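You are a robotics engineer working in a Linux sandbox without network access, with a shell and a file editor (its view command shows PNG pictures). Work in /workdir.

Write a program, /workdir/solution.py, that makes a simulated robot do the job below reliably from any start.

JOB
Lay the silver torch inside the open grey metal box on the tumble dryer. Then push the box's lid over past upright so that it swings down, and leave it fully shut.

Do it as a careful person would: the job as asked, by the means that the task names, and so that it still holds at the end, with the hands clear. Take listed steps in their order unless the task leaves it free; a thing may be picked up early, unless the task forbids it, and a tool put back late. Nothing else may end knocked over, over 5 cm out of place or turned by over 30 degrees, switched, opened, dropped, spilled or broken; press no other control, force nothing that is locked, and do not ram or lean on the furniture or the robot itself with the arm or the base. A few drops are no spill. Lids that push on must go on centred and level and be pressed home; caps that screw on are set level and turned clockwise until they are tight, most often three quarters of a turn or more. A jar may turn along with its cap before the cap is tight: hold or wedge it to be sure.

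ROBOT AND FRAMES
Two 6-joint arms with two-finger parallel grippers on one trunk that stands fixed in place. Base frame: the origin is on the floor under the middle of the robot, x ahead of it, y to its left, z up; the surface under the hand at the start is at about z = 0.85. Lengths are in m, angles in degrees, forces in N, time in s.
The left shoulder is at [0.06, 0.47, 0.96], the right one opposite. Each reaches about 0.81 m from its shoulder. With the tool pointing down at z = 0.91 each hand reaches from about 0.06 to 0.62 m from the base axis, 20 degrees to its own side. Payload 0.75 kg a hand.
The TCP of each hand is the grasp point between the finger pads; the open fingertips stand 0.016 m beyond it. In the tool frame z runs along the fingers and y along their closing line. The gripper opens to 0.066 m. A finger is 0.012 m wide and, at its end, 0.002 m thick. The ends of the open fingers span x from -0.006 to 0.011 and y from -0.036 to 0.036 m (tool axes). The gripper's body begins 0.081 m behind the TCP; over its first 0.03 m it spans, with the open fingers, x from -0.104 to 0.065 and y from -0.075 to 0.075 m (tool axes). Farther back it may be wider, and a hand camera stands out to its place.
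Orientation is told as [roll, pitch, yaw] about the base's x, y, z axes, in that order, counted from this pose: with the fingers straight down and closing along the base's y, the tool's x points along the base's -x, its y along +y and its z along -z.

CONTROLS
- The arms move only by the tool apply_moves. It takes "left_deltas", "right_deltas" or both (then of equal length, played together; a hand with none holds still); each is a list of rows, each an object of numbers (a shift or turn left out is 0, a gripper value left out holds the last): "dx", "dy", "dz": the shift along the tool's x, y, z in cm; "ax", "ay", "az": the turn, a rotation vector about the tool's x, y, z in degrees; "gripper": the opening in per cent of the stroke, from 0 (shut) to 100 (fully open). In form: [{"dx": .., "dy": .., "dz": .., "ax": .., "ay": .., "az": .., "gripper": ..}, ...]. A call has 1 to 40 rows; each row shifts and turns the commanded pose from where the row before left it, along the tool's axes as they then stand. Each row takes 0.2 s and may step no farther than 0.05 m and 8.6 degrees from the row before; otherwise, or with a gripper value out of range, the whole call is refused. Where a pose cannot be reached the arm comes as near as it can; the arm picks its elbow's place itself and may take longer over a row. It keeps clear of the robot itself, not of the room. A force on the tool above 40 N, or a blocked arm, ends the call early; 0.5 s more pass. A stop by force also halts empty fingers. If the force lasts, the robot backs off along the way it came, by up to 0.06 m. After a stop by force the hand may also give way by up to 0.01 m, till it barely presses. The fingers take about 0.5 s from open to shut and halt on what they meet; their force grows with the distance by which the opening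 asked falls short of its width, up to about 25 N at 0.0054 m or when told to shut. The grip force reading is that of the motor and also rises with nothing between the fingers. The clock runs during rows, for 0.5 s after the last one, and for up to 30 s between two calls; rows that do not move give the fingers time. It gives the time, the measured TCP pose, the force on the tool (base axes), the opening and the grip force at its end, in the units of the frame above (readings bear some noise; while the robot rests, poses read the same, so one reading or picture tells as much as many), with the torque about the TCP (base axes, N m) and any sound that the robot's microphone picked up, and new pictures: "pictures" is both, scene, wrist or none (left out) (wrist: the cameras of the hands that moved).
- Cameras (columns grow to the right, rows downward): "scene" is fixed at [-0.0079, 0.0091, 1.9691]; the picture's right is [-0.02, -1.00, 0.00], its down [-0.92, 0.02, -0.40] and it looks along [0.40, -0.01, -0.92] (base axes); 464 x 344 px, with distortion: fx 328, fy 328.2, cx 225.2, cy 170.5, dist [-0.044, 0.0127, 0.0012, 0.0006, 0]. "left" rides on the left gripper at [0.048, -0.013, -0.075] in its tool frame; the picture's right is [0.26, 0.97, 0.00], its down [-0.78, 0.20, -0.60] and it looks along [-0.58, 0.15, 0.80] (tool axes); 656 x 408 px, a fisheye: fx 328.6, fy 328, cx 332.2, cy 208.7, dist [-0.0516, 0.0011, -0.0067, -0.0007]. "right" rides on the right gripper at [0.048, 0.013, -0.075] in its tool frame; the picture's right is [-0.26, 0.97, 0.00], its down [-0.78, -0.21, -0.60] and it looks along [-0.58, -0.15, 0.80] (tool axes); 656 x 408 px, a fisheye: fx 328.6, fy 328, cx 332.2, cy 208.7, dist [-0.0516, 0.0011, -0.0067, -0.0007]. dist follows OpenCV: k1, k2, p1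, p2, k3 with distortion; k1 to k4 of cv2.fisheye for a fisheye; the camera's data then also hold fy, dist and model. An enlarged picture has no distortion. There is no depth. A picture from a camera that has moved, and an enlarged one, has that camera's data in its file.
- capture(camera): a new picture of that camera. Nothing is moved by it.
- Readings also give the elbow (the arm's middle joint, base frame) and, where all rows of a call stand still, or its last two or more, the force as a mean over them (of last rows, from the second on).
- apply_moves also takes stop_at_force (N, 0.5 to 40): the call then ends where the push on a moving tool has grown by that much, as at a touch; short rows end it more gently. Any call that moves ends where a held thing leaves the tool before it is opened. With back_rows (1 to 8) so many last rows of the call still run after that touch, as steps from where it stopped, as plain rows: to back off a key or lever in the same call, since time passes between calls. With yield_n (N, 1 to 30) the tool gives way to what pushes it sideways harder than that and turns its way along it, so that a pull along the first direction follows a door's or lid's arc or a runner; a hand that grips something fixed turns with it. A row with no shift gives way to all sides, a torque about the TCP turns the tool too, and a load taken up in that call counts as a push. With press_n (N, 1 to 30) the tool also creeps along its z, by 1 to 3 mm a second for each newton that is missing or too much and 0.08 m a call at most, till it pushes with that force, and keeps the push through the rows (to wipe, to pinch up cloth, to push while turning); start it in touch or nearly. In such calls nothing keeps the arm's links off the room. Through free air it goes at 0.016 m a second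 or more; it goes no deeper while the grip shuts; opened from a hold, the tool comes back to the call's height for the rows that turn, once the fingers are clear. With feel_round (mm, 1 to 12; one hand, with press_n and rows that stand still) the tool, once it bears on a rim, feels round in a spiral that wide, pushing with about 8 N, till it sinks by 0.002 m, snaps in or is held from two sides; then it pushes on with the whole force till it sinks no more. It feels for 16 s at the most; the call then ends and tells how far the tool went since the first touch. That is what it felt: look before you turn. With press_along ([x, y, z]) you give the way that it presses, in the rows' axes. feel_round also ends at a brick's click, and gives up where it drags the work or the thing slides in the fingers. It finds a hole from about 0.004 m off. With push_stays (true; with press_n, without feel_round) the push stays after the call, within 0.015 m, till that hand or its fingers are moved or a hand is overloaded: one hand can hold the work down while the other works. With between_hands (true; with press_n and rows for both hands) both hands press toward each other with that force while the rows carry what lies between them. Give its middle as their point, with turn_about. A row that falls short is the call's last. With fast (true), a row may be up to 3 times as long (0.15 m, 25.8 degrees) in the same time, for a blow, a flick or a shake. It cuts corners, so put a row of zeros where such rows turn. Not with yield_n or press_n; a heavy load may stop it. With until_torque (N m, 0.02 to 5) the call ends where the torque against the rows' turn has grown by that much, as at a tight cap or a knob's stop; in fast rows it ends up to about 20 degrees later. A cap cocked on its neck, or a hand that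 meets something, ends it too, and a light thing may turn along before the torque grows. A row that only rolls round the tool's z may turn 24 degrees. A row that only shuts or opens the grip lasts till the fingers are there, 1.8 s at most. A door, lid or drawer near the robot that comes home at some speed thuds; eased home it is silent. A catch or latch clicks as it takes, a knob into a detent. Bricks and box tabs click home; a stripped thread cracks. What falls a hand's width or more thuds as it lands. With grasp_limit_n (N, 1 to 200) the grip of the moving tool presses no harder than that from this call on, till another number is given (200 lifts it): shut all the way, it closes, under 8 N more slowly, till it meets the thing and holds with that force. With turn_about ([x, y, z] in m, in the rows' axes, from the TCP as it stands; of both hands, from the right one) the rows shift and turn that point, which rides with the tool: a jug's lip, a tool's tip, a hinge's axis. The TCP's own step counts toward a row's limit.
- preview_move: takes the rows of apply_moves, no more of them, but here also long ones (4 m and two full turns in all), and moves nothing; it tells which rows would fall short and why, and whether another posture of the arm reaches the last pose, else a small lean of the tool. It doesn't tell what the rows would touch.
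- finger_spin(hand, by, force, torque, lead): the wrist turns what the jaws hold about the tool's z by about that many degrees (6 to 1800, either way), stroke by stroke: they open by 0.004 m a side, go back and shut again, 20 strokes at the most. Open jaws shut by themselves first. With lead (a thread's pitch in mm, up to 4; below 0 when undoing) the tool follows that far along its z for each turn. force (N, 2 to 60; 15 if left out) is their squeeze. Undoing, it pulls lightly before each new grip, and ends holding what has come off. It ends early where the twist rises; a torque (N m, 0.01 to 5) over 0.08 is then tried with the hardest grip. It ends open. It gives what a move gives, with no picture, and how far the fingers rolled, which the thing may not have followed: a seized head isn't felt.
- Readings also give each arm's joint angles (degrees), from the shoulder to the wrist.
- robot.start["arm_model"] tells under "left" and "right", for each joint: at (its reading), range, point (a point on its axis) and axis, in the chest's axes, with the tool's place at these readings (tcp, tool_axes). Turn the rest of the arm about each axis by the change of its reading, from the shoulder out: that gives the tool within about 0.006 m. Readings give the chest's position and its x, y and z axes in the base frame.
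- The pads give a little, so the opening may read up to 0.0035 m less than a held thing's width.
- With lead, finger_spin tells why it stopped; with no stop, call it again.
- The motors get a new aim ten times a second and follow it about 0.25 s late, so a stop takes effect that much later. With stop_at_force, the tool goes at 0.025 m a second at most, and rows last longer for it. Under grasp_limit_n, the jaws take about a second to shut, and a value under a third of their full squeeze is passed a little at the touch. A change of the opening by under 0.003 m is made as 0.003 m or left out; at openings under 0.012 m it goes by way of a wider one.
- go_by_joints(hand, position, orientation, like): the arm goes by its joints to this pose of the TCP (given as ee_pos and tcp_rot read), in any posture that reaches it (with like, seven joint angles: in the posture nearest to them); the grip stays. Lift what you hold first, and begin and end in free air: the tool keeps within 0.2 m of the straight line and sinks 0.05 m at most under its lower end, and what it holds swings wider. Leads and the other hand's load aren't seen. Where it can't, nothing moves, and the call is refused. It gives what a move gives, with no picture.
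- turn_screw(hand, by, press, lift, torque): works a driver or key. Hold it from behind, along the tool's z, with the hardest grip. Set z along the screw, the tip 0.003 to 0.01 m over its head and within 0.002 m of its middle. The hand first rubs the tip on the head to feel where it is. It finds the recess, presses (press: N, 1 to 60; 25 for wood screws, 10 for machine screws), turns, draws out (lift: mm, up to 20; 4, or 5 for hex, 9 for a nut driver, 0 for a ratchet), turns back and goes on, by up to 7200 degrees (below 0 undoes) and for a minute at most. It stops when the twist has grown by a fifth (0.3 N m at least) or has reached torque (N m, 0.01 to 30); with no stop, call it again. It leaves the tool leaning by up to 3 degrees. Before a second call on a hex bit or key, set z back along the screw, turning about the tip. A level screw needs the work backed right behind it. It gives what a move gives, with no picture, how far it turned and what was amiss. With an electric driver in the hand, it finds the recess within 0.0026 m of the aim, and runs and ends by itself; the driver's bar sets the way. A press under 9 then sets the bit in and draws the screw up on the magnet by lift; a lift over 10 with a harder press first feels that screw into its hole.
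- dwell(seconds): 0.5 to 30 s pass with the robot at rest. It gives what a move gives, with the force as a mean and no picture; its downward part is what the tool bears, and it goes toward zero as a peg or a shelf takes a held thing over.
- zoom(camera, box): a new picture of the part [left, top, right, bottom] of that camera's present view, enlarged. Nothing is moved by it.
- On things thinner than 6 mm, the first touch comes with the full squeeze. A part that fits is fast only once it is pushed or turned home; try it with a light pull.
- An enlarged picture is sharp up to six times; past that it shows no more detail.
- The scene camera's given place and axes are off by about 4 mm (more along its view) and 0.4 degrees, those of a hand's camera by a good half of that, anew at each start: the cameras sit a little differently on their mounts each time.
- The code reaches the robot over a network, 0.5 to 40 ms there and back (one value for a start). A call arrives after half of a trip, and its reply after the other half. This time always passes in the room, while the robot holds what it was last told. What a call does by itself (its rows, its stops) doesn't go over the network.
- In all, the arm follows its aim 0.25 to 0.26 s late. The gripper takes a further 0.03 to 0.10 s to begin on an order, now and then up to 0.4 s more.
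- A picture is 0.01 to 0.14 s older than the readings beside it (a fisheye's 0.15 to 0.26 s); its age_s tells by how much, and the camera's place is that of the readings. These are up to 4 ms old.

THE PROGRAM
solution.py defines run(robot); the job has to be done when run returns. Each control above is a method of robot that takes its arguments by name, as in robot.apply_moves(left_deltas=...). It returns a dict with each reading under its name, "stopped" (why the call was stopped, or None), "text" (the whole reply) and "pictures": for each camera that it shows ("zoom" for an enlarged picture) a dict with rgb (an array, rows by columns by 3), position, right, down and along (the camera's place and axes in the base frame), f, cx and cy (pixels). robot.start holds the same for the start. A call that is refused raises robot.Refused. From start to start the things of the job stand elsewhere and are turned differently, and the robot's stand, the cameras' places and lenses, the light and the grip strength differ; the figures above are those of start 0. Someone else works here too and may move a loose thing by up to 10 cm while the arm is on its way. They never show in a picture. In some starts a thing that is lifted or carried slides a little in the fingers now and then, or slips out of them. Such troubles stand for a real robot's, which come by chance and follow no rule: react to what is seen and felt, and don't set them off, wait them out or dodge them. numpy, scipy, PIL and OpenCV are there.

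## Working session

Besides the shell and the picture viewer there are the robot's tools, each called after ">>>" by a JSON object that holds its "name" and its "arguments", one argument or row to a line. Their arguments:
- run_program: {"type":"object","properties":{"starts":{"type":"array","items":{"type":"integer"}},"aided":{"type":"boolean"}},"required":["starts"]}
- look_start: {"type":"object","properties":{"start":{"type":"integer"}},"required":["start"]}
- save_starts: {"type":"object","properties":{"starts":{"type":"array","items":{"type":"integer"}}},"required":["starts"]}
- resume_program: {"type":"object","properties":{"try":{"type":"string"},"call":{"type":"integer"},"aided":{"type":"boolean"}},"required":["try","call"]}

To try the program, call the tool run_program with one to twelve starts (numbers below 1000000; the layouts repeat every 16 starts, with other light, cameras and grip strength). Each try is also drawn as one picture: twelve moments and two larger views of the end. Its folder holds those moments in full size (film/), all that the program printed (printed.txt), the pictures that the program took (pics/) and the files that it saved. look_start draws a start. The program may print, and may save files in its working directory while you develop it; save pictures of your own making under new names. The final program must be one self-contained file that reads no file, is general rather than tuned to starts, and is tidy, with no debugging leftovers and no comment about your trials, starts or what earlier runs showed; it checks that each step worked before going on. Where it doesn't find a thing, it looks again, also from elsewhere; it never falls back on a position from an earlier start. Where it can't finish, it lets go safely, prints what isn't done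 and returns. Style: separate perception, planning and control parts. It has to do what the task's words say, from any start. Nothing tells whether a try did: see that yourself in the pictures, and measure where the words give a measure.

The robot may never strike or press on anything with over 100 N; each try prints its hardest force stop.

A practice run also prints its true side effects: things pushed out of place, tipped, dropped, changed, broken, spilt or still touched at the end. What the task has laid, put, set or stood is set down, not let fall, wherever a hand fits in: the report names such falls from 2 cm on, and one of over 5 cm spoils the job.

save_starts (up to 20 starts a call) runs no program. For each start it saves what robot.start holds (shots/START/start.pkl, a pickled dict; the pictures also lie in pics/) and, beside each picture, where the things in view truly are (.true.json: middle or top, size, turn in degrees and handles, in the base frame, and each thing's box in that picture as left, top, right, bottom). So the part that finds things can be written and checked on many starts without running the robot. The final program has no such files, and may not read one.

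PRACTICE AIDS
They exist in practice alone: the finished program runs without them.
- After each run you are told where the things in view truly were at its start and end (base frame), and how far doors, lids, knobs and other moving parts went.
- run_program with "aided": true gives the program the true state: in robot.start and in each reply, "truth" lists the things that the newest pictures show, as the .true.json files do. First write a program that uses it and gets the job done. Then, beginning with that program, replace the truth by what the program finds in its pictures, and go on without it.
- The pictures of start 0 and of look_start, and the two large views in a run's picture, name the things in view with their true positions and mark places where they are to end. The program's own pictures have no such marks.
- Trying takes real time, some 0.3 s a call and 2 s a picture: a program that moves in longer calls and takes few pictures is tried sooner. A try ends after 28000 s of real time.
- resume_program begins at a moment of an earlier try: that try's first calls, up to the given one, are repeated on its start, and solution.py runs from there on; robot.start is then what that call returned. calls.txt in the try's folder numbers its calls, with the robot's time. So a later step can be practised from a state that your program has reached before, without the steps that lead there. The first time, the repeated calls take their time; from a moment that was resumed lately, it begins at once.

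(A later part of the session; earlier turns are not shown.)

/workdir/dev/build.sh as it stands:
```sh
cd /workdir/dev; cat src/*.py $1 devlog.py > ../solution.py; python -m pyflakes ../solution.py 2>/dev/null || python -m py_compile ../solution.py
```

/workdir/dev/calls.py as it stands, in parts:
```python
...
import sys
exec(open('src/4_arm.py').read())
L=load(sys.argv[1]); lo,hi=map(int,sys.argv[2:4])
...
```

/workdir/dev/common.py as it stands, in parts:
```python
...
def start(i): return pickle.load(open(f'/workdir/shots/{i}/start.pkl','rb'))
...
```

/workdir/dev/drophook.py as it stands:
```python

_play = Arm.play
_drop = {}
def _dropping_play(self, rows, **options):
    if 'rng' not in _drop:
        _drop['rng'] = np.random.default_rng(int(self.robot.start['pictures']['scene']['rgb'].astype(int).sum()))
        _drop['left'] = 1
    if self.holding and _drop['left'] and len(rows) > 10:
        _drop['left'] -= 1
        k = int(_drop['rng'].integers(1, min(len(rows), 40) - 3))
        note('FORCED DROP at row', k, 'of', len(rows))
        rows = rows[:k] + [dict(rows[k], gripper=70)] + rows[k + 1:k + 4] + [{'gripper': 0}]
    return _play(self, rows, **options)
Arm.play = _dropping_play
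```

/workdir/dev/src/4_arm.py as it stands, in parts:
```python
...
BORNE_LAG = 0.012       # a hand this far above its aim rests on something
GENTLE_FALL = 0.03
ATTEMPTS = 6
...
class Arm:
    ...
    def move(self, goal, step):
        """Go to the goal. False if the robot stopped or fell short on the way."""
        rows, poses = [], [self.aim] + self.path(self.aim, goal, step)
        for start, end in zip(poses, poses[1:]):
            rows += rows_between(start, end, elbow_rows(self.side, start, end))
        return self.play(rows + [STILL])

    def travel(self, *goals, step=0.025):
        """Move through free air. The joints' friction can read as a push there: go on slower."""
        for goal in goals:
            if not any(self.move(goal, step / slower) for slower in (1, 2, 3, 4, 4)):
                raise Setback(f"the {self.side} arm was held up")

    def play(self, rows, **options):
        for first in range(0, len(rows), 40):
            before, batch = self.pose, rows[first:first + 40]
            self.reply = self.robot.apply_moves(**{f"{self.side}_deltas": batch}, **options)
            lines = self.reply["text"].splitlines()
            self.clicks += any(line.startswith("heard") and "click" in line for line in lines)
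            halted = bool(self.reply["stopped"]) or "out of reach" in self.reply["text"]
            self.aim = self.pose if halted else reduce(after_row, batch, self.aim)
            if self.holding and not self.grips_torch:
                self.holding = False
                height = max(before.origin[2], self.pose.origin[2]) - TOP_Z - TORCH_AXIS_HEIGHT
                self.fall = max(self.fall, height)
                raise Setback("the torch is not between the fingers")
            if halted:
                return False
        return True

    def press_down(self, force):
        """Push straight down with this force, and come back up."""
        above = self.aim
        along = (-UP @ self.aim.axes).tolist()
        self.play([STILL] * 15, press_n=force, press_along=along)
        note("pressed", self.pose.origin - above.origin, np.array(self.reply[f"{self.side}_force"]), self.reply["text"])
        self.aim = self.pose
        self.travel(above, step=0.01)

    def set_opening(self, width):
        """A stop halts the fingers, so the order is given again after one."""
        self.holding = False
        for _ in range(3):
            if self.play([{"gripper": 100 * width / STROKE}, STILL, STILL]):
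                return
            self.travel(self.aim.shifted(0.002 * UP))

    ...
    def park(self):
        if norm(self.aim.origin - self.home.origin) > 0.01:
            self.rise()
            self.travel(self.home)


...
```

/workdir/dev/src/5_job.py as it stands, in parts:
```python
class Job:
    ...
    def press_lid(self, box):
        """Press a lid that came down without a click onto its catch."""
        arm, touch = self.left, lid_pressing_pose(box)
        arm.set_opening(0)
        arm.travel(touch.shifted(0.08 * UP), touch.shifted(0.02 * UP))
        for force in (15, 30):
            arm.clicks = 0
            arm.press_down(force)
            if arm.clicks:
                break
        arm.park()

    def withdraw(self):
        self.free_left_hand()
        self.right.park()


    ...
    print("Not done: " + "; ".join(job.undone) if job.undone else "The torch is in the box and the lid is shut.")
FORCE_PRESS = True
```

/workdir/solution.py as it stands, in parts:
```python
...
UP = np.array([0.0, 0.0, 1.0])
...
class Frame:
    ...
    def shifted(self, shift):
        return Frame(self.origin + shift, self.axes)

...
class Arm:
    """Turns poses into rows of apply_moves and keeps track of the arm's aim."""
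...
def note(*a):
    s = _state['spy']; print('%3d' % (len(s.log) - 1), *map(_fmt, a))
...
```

View /workdir/runs/009_start208/film.png

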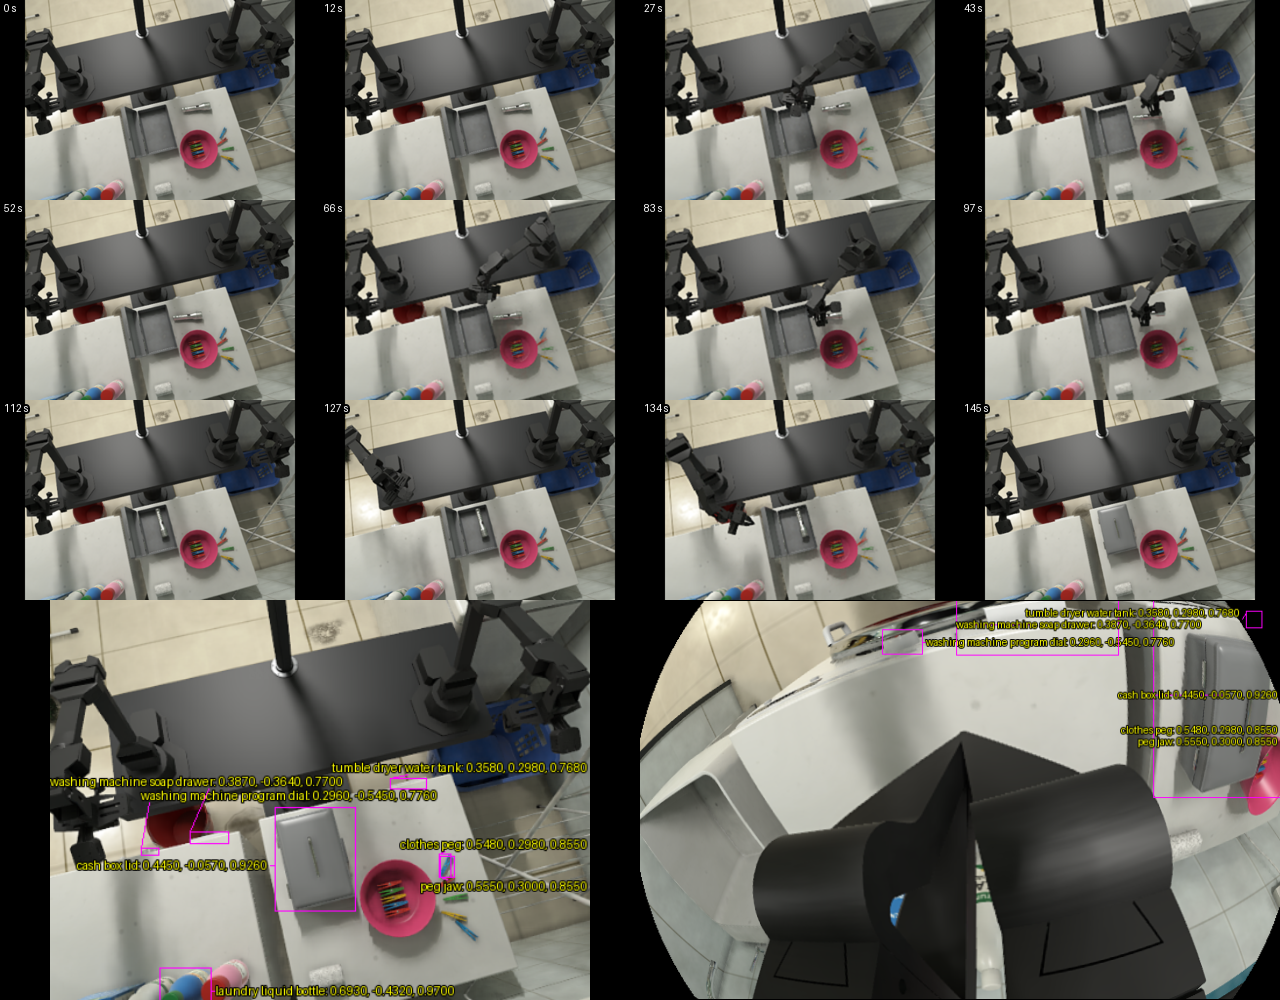

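```bash
cd /workdir/dev; python - <<'E'
p='src/4_arm.py'; s=open(p).read()
old=s[s.index('    def press_down(self, force):'):s.index('    def set_opening')]
new='''    def press_down(self, depth):
        """Go down in small steps until something clicks or pushes back firmly."""
        self.clicks = 0
        for _ in range(round(depth / 0.004)):
            moved = self.move(self.aim.shifted(-0.004 * UP), 0.005)
            note("press", 1000 * self.lag, np.array(self.reply[f"{self.side}_force"]))
            if not moved or self.clicks or self.reply[f"{self.side}_force"][2] > PRESS_FORCE:
                return

'''
s=s.replace(old,new).replace('GENTLE_FALL =','PRESS_FORCE = 26.0\nGENTLE_FALL =')
s=s.replace('def play(self, rows, **options):','def play(self, rows):').replace(': batch}, **options)',': batch})')
open(p,'w').write(s)
p='src/5_job.py'; s=open(p).read()
old=s[s.index('        arm.travel(touch.shifted(0.08 * UP)'):s.index('    def withdraw')]
new='''        arm.travel(touch.shifted(0.08 * UP), touch.shifted(0.02 * UP))
        arm.press_down(0.08)
        arm.travel(touch.shifted(0.06 * UP), step=0.012)
        arm.park()

'''
s=s.replace(old,new)
open(p,'w').write(s)
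E
sed -i 's/, \*\*options//' drophook.py
cat > resumehook.py <<'E'

_job_init = Job.__init__
def _resumed(self, robot):
    robot.start = {**robot.dwell(seconds=0.5), "pictures": robot.capture(camera="scene")["pictures"]}
    _job_init(self, robot)
    self.left.fall = 0.1
Job.__init__ = _resumed
E
bash build.sh; cat resumehook.py >> ../solution.py; sed -n 43,50p ../runs/009_start208/calls.txt
```

```text
43 97.5 s apply_moves
44 102.0 s apply_moves
45 103.5 s apply_moves
46 110.3 s apply_moves
47 111.6 s apply_moves
48 111.6 s capture
49 114.1 s zoom
50 114.6 s capture
```

>>> {"name": "resume_program", "arguments": {
  "try": "009_start208",
  "call": 47,
  "aided": true
}}

```text
start 208: the program ran to its end; ended at 276 s after 82 calls; force stops 0; side effects: none; picture: runs/014_start208/film.png
truly, at the start (base frame, m): torch middle [0.375, 0.19, 0.872], turned 84.0 degrees; cash box top [0.445, -0.059, 0.854], turned 180.0 degrees; cash box lid middle [0.445, -0.189, 0.984], turned to 105.0 degrees (shut 0.0, open 105.0); pink towel middle [0.388, 0.845, 1.173], its own corners [[0.408, 0.708, 1.055], [0.4, 0.962, 1.061], [0.383, 0.972, 1.056], [0.376, 0.723, 1.061]], 14% lying open; washing machine program dial middle [0.296, -0.545, 0.776], turned to -0.0 degrees (shut 0.0, open 315.0); washing machine soap drawer middle [0.387, -0.364, 0.77], slid to 0.0 (shut 0.0, open 0.2); tumble dryer water tank middle [0.358, 0.298, 0.768], slid to 0.0 (shut 0.0, open 0.2); clothes peg middle [0.548, 0.298, 0.855], turned -45.0 degrees; peg jaw middle [0.555, 0.3, 0.855], turned to -0.0 degrees (shut 0.0, open 14.0); laundry liquid bottle middle [0.693, -0.432, 0.97], turned -91.0 degrees; starch bottle middle [0.69, -0.524, 0.97], turned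 -77.0 degrees
truly, at the end (base frame, m): torch middle [0.456, -0.075, 0.876], turned -17.0 degrees; cash box lid middle [0.447, -0.059, 0.926], turned to -0.0 degrees (shut 0.0, open 105.0); washing machine program dial middle [0.296, -0.545, 0.776], turned to -0.0 degrees (shut 0.0, open 315.0); washing machine soap drawer middle [0.387, -0.364, 0.77], slid to 0.0 (shut 0.0, open 0.2); tumble dryer water tank middle [0.358, 0.298, 0.768], slid to 0.0 (shut 0.0, open 0.2); clothes peg middle [0.548, 0.298, 0.855], turned -45.0 degrees; peg jaw middle [0.555, 0.3, 0.855], turned to -0.0 degrees (shut 0.0, open 14.0); laundry liquid bottle middle [0.693, -0.432, 0.97], turned -91.0 degrees
truly, parts that move: cash box lid turns from 0 (shut) to 105 (open) degrees: 105 at the start, -0 to 105 on the way, -0 at the end; washing machine program dial turns from 0 (shut) to 315 (open) degrees: -0 at the start, -0 to -0 on the way, -0 at the end; washing machine soap drawer slides from 0 (shut) to 200 (open) mm: 0 at the start, 0 to 0 on the way, 0 at the end; tumble dryer water tank slides from 0 (shut) to 200 (open) mm: 0 at the start, 0 to 0 on the way, 0 at the end; peg jaw turns from 0 (shut) to 14 (open) degrees: -0 at the start, -0 to -0 on the way, -0 at the end; tumble dryer power button slides from 0 (shut) to 2 (open) mm: -0 at the start, -0 to -0 on the way, -0 at the end; tumble dryer program dial turns from 0 (shut) to 315 (open) degrees: -0 at the start, -0 to -0 on the way, -0 at the end; tumble dryer start button slides from 0 (shut) to 2 (open) mm: -0 at the start, -0 to -0 on the way, -0 at the end
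```

```bash
cd /workdir; cut -c1-150 runs/014_start208/out.txt | grep -v -E " box 0\.[34]"; cp solution.py /tmp/sol_resume.py; printf 'def run(robot):\n    robot.dwell(seconds=1)\n' > solution.py
```

```text
      TRUE 0 torch [0.41, -0.025, 0.876, 1.0, 0.0]
      TRUE 0 cash box [0.445, -0.059, 0.854, -180.0, 0.0]
  6 torch 1.09 [0.410 -0.014 2.1] -17.7 0.873 at [0.409 -0.015 0.869]
  7 plan 0.00883 [2.3 26.9 3.8] 1
 12 bias 0.406 [-1.2 10.1 5.4 1.7 -2.3 -1.2]
 17 by hand 7 0.775 True [-0.6 13.0 8.6 1.7 -0.4 -2.3 -4.3]
 19 by hand 7 0.756 True [1.2 10.9 2.0 2.1 -2.7 -0.7 0.3]
 22 grasp [1.8 1.1 0.8] 6.53 0.049
 25 gripped [1.3 2.6 0.5] 0.029 22.8
 26 by hand 6 0.581 True [-0.7 -1.1 -1.1 1.2 0.9 1.2]
      TRUE 27 torch [0.41, -0.022, 0.88, 1.0, 1.0]
      TRUE 28 torch [0.41, -0.026, 0.953, 0.0, 2.0]
      TRUE 29 torch [0.452, -0.069, 0.967, -19.0, 11.0]
 32 by hand 6 0.691 False [2.5 -1.2 0.7 -1.8 -0.6 -0.7]
 32 lay 0.0277 [-14.6 27.1 -0.9]
      TRUE 34 torch [0.453, -0.069, 0.934, -18.0, 10.0]
      TRUE 35 torch [0.453, -0.068, 0.908, -17.0, 8.0]
      TRUE 36 torch [0.453, -0.067, 0.89, -17.0, 7.0]
      TRUE 37 torch [0.453, -0.067, 0.884, -17.0, 6.0]
      TRUE 38 torch [0.454, -0.069, 0.882, -17.0, 7.0]
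      TRUE 39 torch [0.454, -0.068, 0.877, -17.0, 7.0]
      TRUE 41 torch [0.456, -0.07, 0.877, -17.0, 7.0]
 41 down -11 16.9 0.029
      TRUE 42 torch [0.455, -0.073, 0.876, -17.0, 0.0]
 49 torch 1.17 [0.454 -0.061 -17.0] -17.5 0.873 at [0.480 -0.040 0.869]
 54 open lid 0.391
   ! 59 232.2 None ['heard: click'] ['move', '<genexpr>', 'travel', 'push_lid']
 64 open lid 0.125
 66 torch 0.508 [0.501 0.033 -3.6] -37.6 0.873 at [0.446 -0.049 0.850]
 70 press 7.4 [4.7 -5.3 8.0]
 71 press 5.9 [4.3 -7.5 7.7]
 72 press 6.6 [5.0 -5.3 7.6]
 73 press 7.1 [3.7 -5.1 6.3]
 74 press 8.3 [11.8 -14.8 15.7]
 75 press 12.3 [11.1 -14.4 18.3]
 76 press 16.3 [10.9 -13.8 18.8]
 77 press 20.3 [9.3 -12.2 21.6]
 78 press 24.3 [8.7 -11.9 23.3]
      TRUE 79 torch [0.456, -0.075, 0.876, -17.0, 0.0]
 79 press 28 [6.8 -10.8 23.9]
 80 press 32.1 [8.1 -10.8 27.7]
The torch is in the box and the lid is shut.
```

>>> {"name": "resume_program", "arguments": {
  "try": "009_start208",
  "call": 47,
  "aided": true
}}

```text
start 208: the program ran to its end; ended at 113 s after 1 calls; force stops 0; side effects: torch was dropped, not set down; torch was let fall 10 cm into its place; picture: runs/015_start208/film.png
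truly, at the start (base frame, m): torch middle [0.375, 0.19, 0.872], turned 84.0 degrees; cash box top [0.445, -0.059, 0.854], turned 180.0 degrees; cash box lid middle [0.445, -0.189, 0.984], turned to 105.0 degrees (shut 0.0, open 105.0); pink towel middle [0.388, 0.845, 1.173], its own corners [[0.408, 0.708, 1.055], [0.4, 0.962, 1.061], [0.383, 0.972, 1.056], [0.376, 0.723, 1.061]], 14% lying open; washing machine program dial middle [0.296, -0.545, 0.776], turned to -0.0 degrees (shut 0.0, open 315.0); washing machine soap drawer middle [0.387, -0.364, 0.77], slid to 0.0 (shut 0.0, open 0.2); tumble dryer water tank middle [0.358, 0.298, 0.768], slid to 0.0 (shut 0.0, open 0.2); clothes peg middle [0.548, 0.298, 0.855], turned -45.0 degrees; peg jaw middle [0.555, 0.3, 0.855], turned to -0.0 degrees (shut 0.0, open 14.0); laundry liquid bottle middle [0.693, -0.432, 0.97], turned -91.0 degrees; starch bottle middle [0.69, -0.524, 0.97], turned -77.0 degrees
truly, at the end (base frame, m): torch middle [0.41, -0.025, 0.876], turned 1.0 degrees; cash box top [0.445, -0.059, 0.854], turned -180.0 degrees; cash box lid middle [0.445, -0.189, 0.984], turned to 105.0 degrees (shut 0.0, open 105.0); pink towel middle [0.388, 0.845, 1.173], its own corners [[0.408, 0.708, 1.055], [0.4, 0.962, 1.061], [0.383, 0.972, 1.056], [0.376, 0.723, 1.061]], 14% lying open; washing machine program dial middle [0.296, -0.545, 0.776], turned to -0.0 degrees (shut 0.0, open 315.0); washing machine soap drawer middle [0.387, -0.364, 0.77], slid to 0.0 (shut 0.0, open 0.2); tumble dryer water tank middle [0.358, 0.298, 0.768], slid to 0.0 (shut 0.0, open 0.2); clothes peg middle [0.548, 0.298, 0.855], turned -45.0 degrees; peg jaw middle [0.555, 0.3, 0.855], turned to -0.0 degrees (shut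 0.0, open 14.0); laundry liquid bottle middle [0.693, -0.432, 0.97], turned -91.0 degrees; starch bottle middle [0.69, -0.524, 0.97], turned -77.0 degrees
truly, parts that move: cash box lid turns from 0 (shut) to 105 (open) degrees: 105 at the start, 105 to 105 on the way, 105 at the end; washing machine program dial turns from 0 (shut) to 315 (open) degrees: -0 at the start, -0 to -0 on the way, -0 at the end; washing machine soap drawer slides from 0 (shut) to 200 (open) mm: 0 at the start, 0 to 0 on the way, 0 at the end; tumble dryer water tank slides from 0 (shut) to 200 (open) mm: 0 at the start, 0 to 0 on the way, 0 at the end; peg jaw turns from 0 (shut) to 14 (open) degrees: -0 at the start, -0 to -0 on the way, -0 at the end
```

```bash
cd /workdir/dev; sed -i 's/^FORCE_PRESS = True/FORCE_PRESS = False/' src/5_job.py; cat > drophook.py <<'E'

_play = Arm.play
_drop = {}
def _dropping_play(self, rows):
    if 'rng' not in _drop:
        _drop['rng'] = np.random.default_rng(int(self.robot.start['pictures']['scene']['rgb'].astype(int).sum()))
        _drop['left'] = 1
    if self.holding and _drop['left'] and len(rows) > 10:
        _drop['left'] -= 1
        n = min(len(rows), 40)
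        k = int(_drop['rng'].integers(int(0.3 * n), n - 3))
        note('FORCED DROP at row', k, 'of', len(rows))
        rows = rows[:k] + [dict(rows[k], gripper=70)] + rows[k + 1:k + 4] + [{'gripper': 0}]
    return _play(self, rows)
Arm.play = _dropping_play
E
bash build.sh; cat drophook.py >> ../solution.py; python -m py_compile ../solution.py
```

```text
(no output)
```

>>> {"name": "run_program", "arguments": {
  "starts": [403,406,420,427,430,435,412,409,424,413],
  "aided": true
}}

```text
start 403: the program ran to its end; ended at 377 s after 127 calls; force stops 0; side effects: none; picture: runs/016_start403/film.png
truly, at the start (base frame, m): torch middle [0.531, 0.332, 0.872], turned 68.0 degrees; cash box top [0.545, 0.091, 0.854], turned 180.0 degrees; cash box lid middle [0.545, -0.039, 0.984], turned to 105.0 degrees (shut 0.0, open 105.0); washing machine program dial middle [0.396, -0.395, 0.776], turned to -0.0 degrees (shut 0.0, open 315.0); tumble dryer water tank middle [0.458, 0.448, 0.768], slid to 0.0 (shut 0.0, open 0.2); tumble dryer program dial middle [0.376, 0.265, 0.776], turned to -0.0 degrees (shut 0.0, open 315.0)
truly, at the end (base frame, m): torch middle [0.537, 0.094, 0.87], turned -179.0 degrees; cash box lid middle [0.544, 0.096, 0.926], turned to -0.0 degrees (shut 0.0, open 105.0); washing machine program dial middle [0.396, -0.395, 0.776], turned to -0.0 degrees (shut 0.0, open 315.0); tumble dryer water tank middle [0.458, 0.448, 0.768], slid to 0.0 (shut 0.0, open 0.2); tumble dryer program dial middle [0.376, 0.265, 0.776], turned to -0.0 degrees (shut 0.0, open 315.0)
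truly, parts that move: cash box lid turns from 0 (shut) to 105 (open) degrees: 105 at the start, -0 to 105 on the way, -0 at the end; washing machine program dial turns from 0 (shut) to 315 (open) degrees: -0 at the start, -0 to -0 on the way, -0 at the end; tumble dryer water tank slides from 0 (shut) to 200 (open) mm: 0 at the start, 0 to 0 on the way, 0 at the end; tumble dryer program dial turns from 0 (shut) to 315 (open) degrees: -0 at the start, -0 to -0 on the way, -0 at the end; tumble dryer power button slides from 0 (shut) to 2 (open) mm: -0 at the start, -0 to -0 on the way, -0 at the end; tumble dryer start button slides from 0 (shut) to 2 (open) mm: -0 at the start, -0 to -0 on the way, -0 at the end; peg jaw turns from 0 (shut) to 14 (open) degrees: -0 at the start, -0 to -0 on the way, -0 at the end; peg jaw turns from 0 (shut) to 14 (open) degrees: -0 at the start, -0 to -0 on the way, -0 at the end

start 406: the program ran to its end; ended at 475 s after 167 calls; force stops 3, the hardest at 40 N; side effects: none; picture: runs/016_start406/film.png
truly, at the start (base frame, m): torch middle [0.482, 0.311, 0.872], turned 36.0 degrees; cash box top [0.545, -0.009, 0.854], turned 180.0 degrees; cash box lid middle [0.545, -0.139, 0.984], turned to 105.0 degrees (shut 0.0, open 105.0); washing machine program dial middle [0.396, -0.495, 0.776], turned to -0.0 degrees (shut 0.0, open 315.0); tumble dryer water tank middle [0.458, 0.348, 0.768], slid to 0.0 (shut 0.0, open 0.2)
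truly, at the end (base frame, m): torch middle [0.543, -0.021, 0.87], turned -31.0 degrees; cash box lid middle [0.528, 0.001, 0.926], turned to -0.0 degrees (shut 0.0, open 105.0); washing machine program dial middle [0.396, -0.495, 0.776], turned to -0.0 degrees (shut 0.0, open 315.0); tumble dryer water tank middle [0.458, 0.348, 0.768], slid to 0.0 (shut 0.0, open 0.2)
truly, parts that move: cash box lid turns from 0 (shut) to 105 (open) degrees: 105 at the start, -0 to 105 on the way, -0 at the end; washing machine program dial turns from 0 (shut) to 315 (open) degrees: -0 at the start, -0 to -0 on the way, -0 at the end; tumble dryer water tank slides from 0 (shut) to 200 (open) mm: 0 at the start, 0 to 0 on the way, 0 at the end; tumble dryer power button slides from 0 (shut) to 2 (open) mm: -0 at the start, -0 to -0 on the way, -0 at the end; tumble dryer program dial turns from 0 (shut) to 315 (open) degrees: -0 at the start, -0 to -0 on the way, -0 at the end; tumble dryer start button slides from 0 (shut) to 2 (open) mm: -0 at the start, -0 to -0 on the way, -0 at the end; peg jaw turns from 0 (shut) to 14 (open) degrees: -0 at the start, -0 to -0 on the way, -0 at the end; peg jaw turns from 0 (shut) to 14 (open) degrees: -0 at the start, -0 to -0 on the way, -0 at the end

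start 420: the program ran to its end; ended at 259 s after 99 calls; force stops 0; side effects: none; picture: runs/016_start420/film.png
truly, at the start (base frame, m): torch middle [0.395, 0.092, 0.872], turned 60.0 degrees; cash box top [0.495, -0.059, 0.854], turned 180.0 degrees; cash box lid middle [0.495, -0.189, 0.984], turned to 105.0 degrees (shut 0.0, open 105.0); washing machine program dial middle [0.346, -0.545, 0.776], turned to -0.0 degrees (shut 0.0, open 315.0); pink towel middle [0.438, 0.845, 1.173], its own corners [[0.458, 0.708, 1.055], [0.45, 0.962, 1.061], [0.433, 0.972, 1.056], [0.426, 0.723, 1.061]], 14% lying open; washing machine soap drawer middle [0.437, -0.364, 0.77], slid to 0.0 (shut 0.0, open 0.2); tumble dryer water tank middle [0.408, 0.298, 0.768], slid to 0.0 (shut 0.0, open 0.2)
truly, at the end (base frame, m): torch middle [0.47, -0.064, 0.87], turned 143.0 degrees; cash box lid middle [0.494, -0.06, 0.926], turned to -0.0 degrees (shut 0.0, open 105.0); washing machine program dial middle [0.346, -0.545, 0.776], turned to -0.0 degrees (shut 0.0, open 315.0); washing machine soap drawer middle [0.437, -0.364, 0.77], slid to 0.0 (shut 0.0, open 0.2); tumble dryer water tank middle [0.408, 0.298, 0.768], slid to 0.0 (shut 0.0, open 0.2)
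truly, parts that move: cash box lid turns from 0 (shut) to 105 (open) degrees: 105 at the start, -0 to 105 on the way, -0 at the end; washing machine program dial turns from 0 (shut) to 315 (open) degrees: -0 at the start, -0 to -0 on the way, -0 at the end; washing machine soap drawer slides from 0 (shut) to 200 (open) mm: 0 at the start, 0 to 0 on the way, 0 at the end; tumble dryer water tank slides from 0 (shut) to 200 (open) mm: 0 at the start, 0 to 0 on the way, 0 at the end; tumble dryer program dial turns from 0 (shut) to 315 (open) degrees: -0 at the start, -0 to -0 on the way, -0 at the end; tumble dryer power button slides from 0 (shut) to 2 (open) mm: -0 at the start, -0 to -0 on the way, -0 at the end; tumble dryer start button slides from 0 (shut) to 2 (open) mm: -0 at the start, -0 to -0 on the way, -0 at the end; peg jaw turns from 0 (shut) to 14 (open) degrees: -0 at the start, -0 to -0 on the way, -0 at the end

start 427: the program ran to its end; ended at 358 s after 129 calls; force stops 1, the hardest at 40 N; side effects: torch was dropped, not set down; torch was let fall 9 cm into its place; picture: runs/016_start427/film.png
truly, at the start (base frame, m): torch middle [0.469, 0.108, 0.872], turned 174.0 degrees; cash box top [0.545, -0.059, 0.854], turned 180.0 degrees; cash box lid middle [0.545, -0.189, 0.984], turned to 105.0 degrees (shut 0.0, open 105.0); washing machine program dial middle [0.396, -0.545, 0.776], turned to -0.0 degrees (shut 0.0, open 315.0); pink towel middle [0.488, 0.845, 1.173], its own corners [[0.508, 0.708, 1.055], [0.5, 0.962, 1.061], [0.483, 0.972, 1.056], [0.476, 0.723, 1.061]], 14% lying open; washing machine soap drawer middle [0.487, -0.364, 0.77], slid to 0.0 (shut 0.0, open 0.2)
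truly, at the end (base frame, m): torch middle [0.503, -0.045, 0.873], turned 130.0 degrees; cash box lid middle [0.544, -0.046, 0.926], turned to -0.0 degrees (shut 0.0, open 105.0); washing machine program dial middle [0.396, -0.545, 0.776], turned to -0.0 degrees (shut 0.0, open 315.0); washing machine soap drawer middle [0.487, -0.364, 0.77], slid to 0.0 (shut 0.0, open 0.2); tumble dryer water tank middle [0.458, 0.298, 0.768], slid to 0.0 (shut 0.0, open 0.2)
truly, parts that move: cash box lid turns from 0 (shut) to 105 (open) degrees: 105 at the start, -0 to 105 on the way, -0 at the end; washing machine program dial turns from 0 (shut) to 315 (open) degrees: -0 at the start, -0 to -0 on the way, -0 at the end; washing machine soap drawer slides from 0 (shut) to 200 (open) mm: 0 at the start, 0 to 0 on the way, 0 at the end; tumble dryer power button slides from 0 (shut) to 2 (open) mm: -0 at the start, -0 to -0 on the way, -0 at the end; tumble dryer program dial turns from 0 (shut) to 315 (open) degrees: -0 at the start, -0 to -0 on the way, -0 at the end; tumble dryer start button slides from 0 (shut) to 2 (open) mm: -0 at the start, -0 to -0 on the way, -0 at the end; peg jaw turns from 0 (shut) to 14 (open) degrees: -0 at the start, -0 to -0 on the way, -0 at the end; peg jaw turns from 0 (shut) to 14 (open) degrees: -0 at the start, -0 to -0 on the way, -0 at the end

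start 430: the program ran to its end; ended at 298 s after 123 calls; force stops 0; side effects: none; picture: runs/016_start430/film.png
truly, at the start (base frame, m): torch middle [0.487, 0.137, 0.872], turned 18.0 degrees; cash box top [0.544, -0.014, 0.854], turned 179.0 degrees; cash box lid middle [0.543, -0.144, 0.984], turned to 105.0 degrees (shut 0.0, open 105.0); washing machine program dial middle [0.396, -0.495, 0.776], turned to -0.0 degrees (shut 0.0, open 315.0); tumble dryer water tank middle [0.458, 0.348, 0.768], slid to 0.0 (shut 0.0, open 0.2)
truly, at the end (base frame, m): torch middle [0.517, -0.018, 0.876], turned 147.0 degrees; cash box lid middle [0.544, -0.013, 0.926], turned to -0.0 degrees (shut 0.0, open 105.0); washing machine program dial middle [0.396, -0.495, 0.776], turned to -0.0 degrees (shut 0.0, open 315.0); tumble dryer water tank middle [0.458, 0.348, 0.768], slid to 0.0 (shut 0.0, open 0.2)
truly, parts that move: cash box lid turns from 0 (shut) to 105 (open) degrees: 105 at the start, -0 to 105 on the way, -0 at the end; washing machine program dial turns from 0 (shut) to 315 (open) degrees: -0 at the start, -0 to -0 on the way, -0 at the end; tumble dryer water tank slides from 0 (shut) to 200 (open) mm: 0 at the start, 0 to 0 on the way, 0 at the end; tumble dryer power button slides from 0 (shut) to 2 (open) mm: -0 at the start, -0 to -0 on the way, -0 at the end; tumble dryer program dial turns from 0 (shut) to 315 (open) degrees: -0 at the start, -0 to -0 on the way, -0 at the end; tumble dryer start button slides from 0 (shut) to 2 (open) mm: -0 at the start, -0 to -0 on the way, -0 at the end; peg jaw turns from 0 (shut) to 14 (open) degrees: -0 at the start, -0 to -0 on the way, -0 at the end; peg jaw turns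 from 0 (shut) to 14 (open) degrees: -0 at the start, -0 to -0 on the way, -0 at the end

start 435: the program ran to its end; ended at 331 s after 121 calls; force stops 0; side effects: none; picture: runs/016_start435/film.png
truly, at the start (base frame, m): torch middle [0.531, 0.332, 0.872], turned 68.0 degrees; cash box top [0.545, 0.091, 0.854], turned 180.0 degrees; cash box lid middle [0.545, -0.039, 0.984], turned to 105.0 degrees (shut 0.0, open 105.0); washing machine program dial middle [0.396, -0.395, 0.776], turned to -0.0 degrees (shut 0.0, open 315.0); tumble dryer water tank middle [0.458, 0.448, 0.768], slid to 0.0 (shut 0.0, open 0.2); tumble dryer program dial middle [0.376, 0.265, 0.776], turned to -0.0 degrees (shut 0.0, open 315.0)
truly, at the end (base frame, m): torch middle [0.546, 0.104, 0.871], turned 179.0 degrees; cash box lid middle [0.542, 0.1, 0.926], turned to -0.0 degrees (shut 0.0, open 105.0); washing machine program dial middle [0.396, -0.395, 0.776], turned to -0.0 degrees (shut 0.0, open 315.0); tumble dryer water tank middle [0.458, 0.448, 0.768], slid to 0.0 (shut 0.0, open 0.2); tumble dryer program dial middle [0.376, 0.265, 0.776], turned to -0.0 degrees (shut 0.0, open 315.0)
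truly, parts that move: cash box lid turns from 0 (shut) to 105 (open) degrees: 105 at the start, -0 to 105 on the way, -0 at the end; washing machine program dial turns from 0 (shut) to 315 (open) degrees: -0 at the start, -0 to -0 on the way, -0 at the end; tumble dryer water tank slides from 0 (shut) to 200 (open) mm: 0 at the start, 0 to 0 on the way, 0 at the end; tumble dryer program dial turns from 0 (shut) to 315 (open) degrees: -0 at the start, -0 to -0 on the way, -0 at the end; tumble dryer power button slides from 0 (shut) to 2 (open) mm: -0 at the start, -0 to -0 on the way, -0 at the end; tumble dryer start button slides from 0 (shut) to 2 (open) mm: -0 at the start, -0 to -0 on the way, -0 at the end; peg jaw turns from 0 (shut) to 14 (open) degrees: -0 at the start, -0 to -0 on the way, -0 at the end; peg jaw turns from 0 (shut) to 14 (open) degrees: -0 at the start, -0 to -0 on the way, -0 at the end

start 412: the program ran to its end; ended at 219 s after 95 calls; force stops 0; side effects: none; picture: runs/016_start412/film.png
truly, at the start (base frame, m): torch middle [0.454, 0.158, 0.872], turned -43.0 degrees; cash box top [0.495, -0.009, 0.854], turned 180.0 degrees; cash box lid middle [0.495, -0.139, 0.984], turned to 105.0 degrees (shut 0.0, open 105.0); washing machine program dial middle [0.346, -0.495, 0.776], turned to -0.0 degrees (shut 0.0, open 315.0); tumble dryer water tank middle [0.408, 0.348, 0.768], slid to 0.0 (shut 0.0, open 0.2); washing machine soap drawer middle [0.437, -0.314, 0.77], slid to 0.0 (shut 0.0, open 0.2); clothes peg middle [0.598, 0.348, 0.855], turned -45.0 degrees; peg jaw middle [0.605, 0.35, 0.855], turned to -0.0 degrees (shut 0.0, open 14.0); pink towel middle [0.438, 0.895, 1.173], its own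 corners [[0.458, 0.758, 1.055], [0.45, 1.012, 1.061], [0.433, 1.022, 1.056], [0.426, 0.773, 1.061]], 14% lying open
truly, at the end (base frame, m): torch middle [0.511, -0.004, 0.876], turned 3.0 degrees; cash box lid middle [0.493, -0.003, 0.926], turned to -0.0 degrees (shut 0.0, open 105.0); washing machine program dial middle [0.346, -0.495, 0.776], turned to -0.0 degrees (shut 0.0, open 315.0); tumble dryer water tank middle [0.408, 0.348, 0.768], slid to 0.0 (shut 0.0, open 0.2); clothes peg middle [0.598, 0.348, 0.855], turned -45.0 degrees; peg jaw middle [0.605, 0.35, 0.855], turned to -0.0 degrees (shut 0.0, open 14.0); washing machine soap drawer middle [0.437, -0.314, 0.77], slid to 0.0 (shut 0.0, open 0.2)
truly, parts that move: cash box lid turns from 0 (shut) to 105 (open) degrees: 105 at the start, -0 to 105 on the way, -0 at the end; washing machine program dial turns from 0 (shut) to 315 (open) degrees: -0 at the start, -0 to -0 on the way, -0 at the end; tumble dryer water tank slides from 0 (shut) to 200 (open) mm: 0 at the start, 0 to 0 on the way, 0 at the end; washing machine soap drawer slides from 0 (shut) to 200 (open) mm: 0 at the start, 0 to 0 on the way, 0 at the end; peg jaw turns from 0 (shut) to 14 (open) degrees: -0 at the start, -0 to -0 on the way, -0 at the end; tumble dryer power button slides from 0 (shut) to 2 (open) mm: -0 at the start, -0 to -0 on the way, -0 at the end; tumble dryer program dial turns from 0 (shut) to 315 (open) degrees: -0 at the start, -0 to -0 on the way, -0 at the end; tumble dryer start button slides from 0 (shut) to 2 (open) mm: -0 at the start, -0 to -0 on the way, -0 at the end

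start 409: the program ran to its end; ended at 833 s after 183 calls; force stops 0; side effects: torch was dropped, not set down; torch was let fall 8 cm into its place; picture: runs/016_start409/film.png
truly, at the start (base frame, m): torch middle [0.351, 0.249, 0.872], turned -87.0 degrees; cash box top [0.445, -0.059, 0.854], turned 180.0 degrees; cash box lid middle [0.445, -0.189, 0.984], turned to 105.0 degrees (shut 0.0, open 105.0); pink towel middle [0.388, 0.845, 1.173], its own corners [[0.408, 0.708, 1.055], [0.4, 0.962, 1.061], [0.383, 0.972, 1.056], [0.376, 0.723, 1.061]], 14% lying open; washing machine program dial middle [0.296, -0.545, 0.776], turned to -0.0 degrees (shut 0.0, open 315.0); washing machine soap drawer middle [0.387, -0.364, 0.77], slid to 0.0 (shut 0.0, open 0.2); tumble dryer water tank middle [0.358, 0.298, 0.768], slid to 0.0 (shut 0.0, open 0.2); clothes peg middle [0.548, 0.298, 0.855], turned -45.0 degrees; peg jaw middle [0.555, 0.3, 0.855], turned to -0.0 degrees (shut 0.0, open 14.0); laundry liquid bottle middle [0.693, -0.432, 0.97], turned -91.0 degrees; starch bottle middle [0.69, -0.524, 0.97], turned -77.0 degrees
truly, at the end (base frame, m): torch middle [0.438, -0.081, 0.872], turned -13.0 degrees; cash box lid middle [0.445, -0.055, 0.926], turned to -0.0 degrees (shut 0.0, open 105.0); washing machine program dial middle [0.296, -0.545, 0.776], turned to -0.0 degrees (shut 0.0, open 315.0); washing machine soap drawer middle [0.387, -0.364, 0.77], slid to 0.0 (shut 0.0, open 0.2); tumble dryer water tank middle [0.358, 0.298, 0.768], slid to 0.0 (shut 0.0, open 0.2); clothes peg middle [0.548, 0.298, 0.855], turned -45.0 degrees; peg jaw middle [0.555, 0.3, 0.855], turned to -0.0 degrees (shut 0.0, open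 14.0)
truly, parts that move: cash box lid turns from 0 (shut) to 105 (open) degrees: 105 at the start, -0 to 105 on the way, -0 at the end; washing machine program dial turns from 0 (shut) to 315 (open) degrees: -0 at the start, -0 to -0 on the way, -0 at the end; washing machine soap drawer slides from 0 (shut) to 200 (open) mm: 0 at the start, 0 to 0 on the way, 0 at the end; tumble dryer water tank slides from 0 (shut) to 200 (open) mm: 0 at the start, 0 to 0 on the way, 0 at the end; peg jaw turns from 0 (shut) to 14 (open) degrees: -0 at the start, -0 to -0 on the way, -0 at the end; tumble dryer power button slides from 0 (shut) to 2 (open) mm: -0 at the start, -0 to -0 on the way, -0 at the end; tumble dryer program dial turns from 0 (shut) to 315 (open) degrees: -0 at the start, -0 to -0 on the way, -0 at the end; tumble dryer start button slides from 0 (shut) to 2 (open) mm: -0 at the start, -0 to -0 on the way, -0 at the end

start 424: the program ran to its end; ended at 224 s after 93 calls; force stops 1, the hardest at 40 N; side effects: none; picture: runs/016_start424/film.png
truly, at the start (base frame, m): torch middle [0.396, 0.131, 0.872], turned -129.0 degrees; cash box top [0.495, -0.059, 0.854], turned 180.0 degrees; cash box lid middle [0.495, -0.189, 0.984], turned to 105.0 degrees (shut 0.0, open 105.0); washing machine program dial middle [0.346, -0.545, 0.776], turned to -0.0 degrees (shut 0.0, open 315.0); pink towel middle [0.438, 0.845, 1.173], its own corners [[0.458, 0.708, 1.055], [0.45, 0.962, 1.061], [0.433, 0.972, 1.056], [0.426, 0.723, 1.061]], 14% lying open; washing machine soap drawer middle [0.437, -0.364, 0.77], slid to 0.0 (shut 0.0, open 0.2); tumble dryer water tank middle [0.408, 0.298, 0.768], slid to 0.0 (shut 0.0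, open 0.2)
truly, at the end (base frame, m): torch middle [0.492, -0.072, 0.876], turned -26.0 degrees; cash box lid middle [0.496, -0.057, 0.926], turned to -0.0 degrees (shut 0.0, open 105.0); washing machine program dial middle [0.346, -0.545, 0.776], turned to -0.0 degrees (shut 0.0, open 315.0); washing machine soap drawer middle [0.437, -0.364, 0.77], slid to 0.0 (shut 0.0, open 0.2); tumble dryer water tank middle [0.408, 0.298, 0.768], slid to 0.0 (shut 0.0, open 0.2)
truly, parts that move: cash box lid turns from 0 (shut) to 105 (open) degrees: 105 at the start, -0 to 105 on the way, -0 at the end; washing machine program dial turns from 0 (shut) to 315 (open) degrees: -0 at the start, -0 to -0 on the way, -0 at the end; washing machine soap drawer slides from 0 (shut) to 200 (open) mm: 0 at the start, 0 to 0 on the way, 0 at the end; tumble dryer water tank slides from 0 (shut) to 200 (open) mm: 0 at the start, 0 to 0 on the way, 0 at the end; tumble dryer power button slides from 0 (shut) to 2 (open) mm: -0 at the start, -0 to -0 on the way, -0 at the end; tumble dryer program dial turns from 0 (shut) to 315 (open) degrees: -0 at the start, -0 to -0 on the way, -0 at the end; tumble dryer start button slides from 0 (shut) to 2 (open) mm: -0 at the start, -0 to -0 on the way, -0 at the end; peg jaw turns from 0 (shut) to 14 (open) degrees: -0 at the start, -0 to -0 on the way, -0 at the end

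start 413: the program ran to its end; ended at 800 s after 199 calls; force stops 0; side effects: torch was dropped, not set down; torch was let fall 11 cm into its place; picture: runs/016_start413/film.png
truly, at the start (base frame, m): torch middle [0.407, 0.235, 0.872], turned 14.0 degrees; cash box top [0.495, 0.041, 0.854], turned 180.0 degrees; cash box lid middle [0.495, -0.089, 0.984], turned to 105.0 degrees (shut 0.0, open 105.0); washing machine program dial middle [0.346, -0.445, 0.776], turned to -0.0 degrees (shut 0.0, open 315.0); tumble dryer water tank middle [0.408, 0.398, 0.768], slid to 0.0 (shut 0.0, open 0.2); clothes peg middle [0.598, 0.398, 0.855], turned -45.0 degrees; peg jaw middle [0.605, 0.4, 0.855], turned to -0.0 degrees (shut 0.0, open 14.0)
truly, at the end (base frame, m): torch middle [0.47, 0.055, 0.87], turned -5.0 degrees; cash box top [0.495, 0.041, 0.854], turned -180.0 degrees; cash box lid middle [0.495, -0.089, 0.984], turned to 105.0 degrees (shut 0.0, open 105.0); washing machine program dial middle [0.346, -0.445, 0.776], turned to -0.0 degrees (shut 0.0, open 315.0); tumble dryer water tank middle [0.408, 0.398, 0.768], slid to 0.0 (shut 0.0, open 0.2); clothes peg middle [0.598, 0.398, 0.855], turned -45.0 degrees; peg jaw middle [0.605, 0.4, 0.855], turned to -0.0 degrees (shut 0.0, open 14.0)
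truly, parts that move: cash box lid turns from 0 (shut) to 105 (open) degrees: 105 at the start, 105 to 105 on the way, 105 at the end; washing machine program dial turns from 0 (shut) to 315 (open) degrees: -0 at the start, -0 to -0 on the way, -0 at the end; tumble dryer water tank slides from 0 (shut) to 200 (open) mm: 0 at the start, 0 to 0 on the way, 0 at the end; peg jaw turns from 0 (shut) to 14 (open) degrees: -0 at the start, -0 to -0 on the way, -0 at the end; tumble dryer power button slides from 0 (shut) to 2 (open) mm: -0 at the start, -0 to -0 on the way, -0 at the end; tumble dryer program dial turns from 0 (shut) to 315 (open) degrees: -0 at the start, -0 to -0 on the way, -0 at the end; tumble dryer start button slides from 0 (shut) to 2 (open) mm: -0 at the start, -0 to -0 on the way, -0 at the end; peg jaw turns from 0 (shut) to 14 (open) degrees: -0 at the start, -0 to -0 on the way, -0 at the end
```

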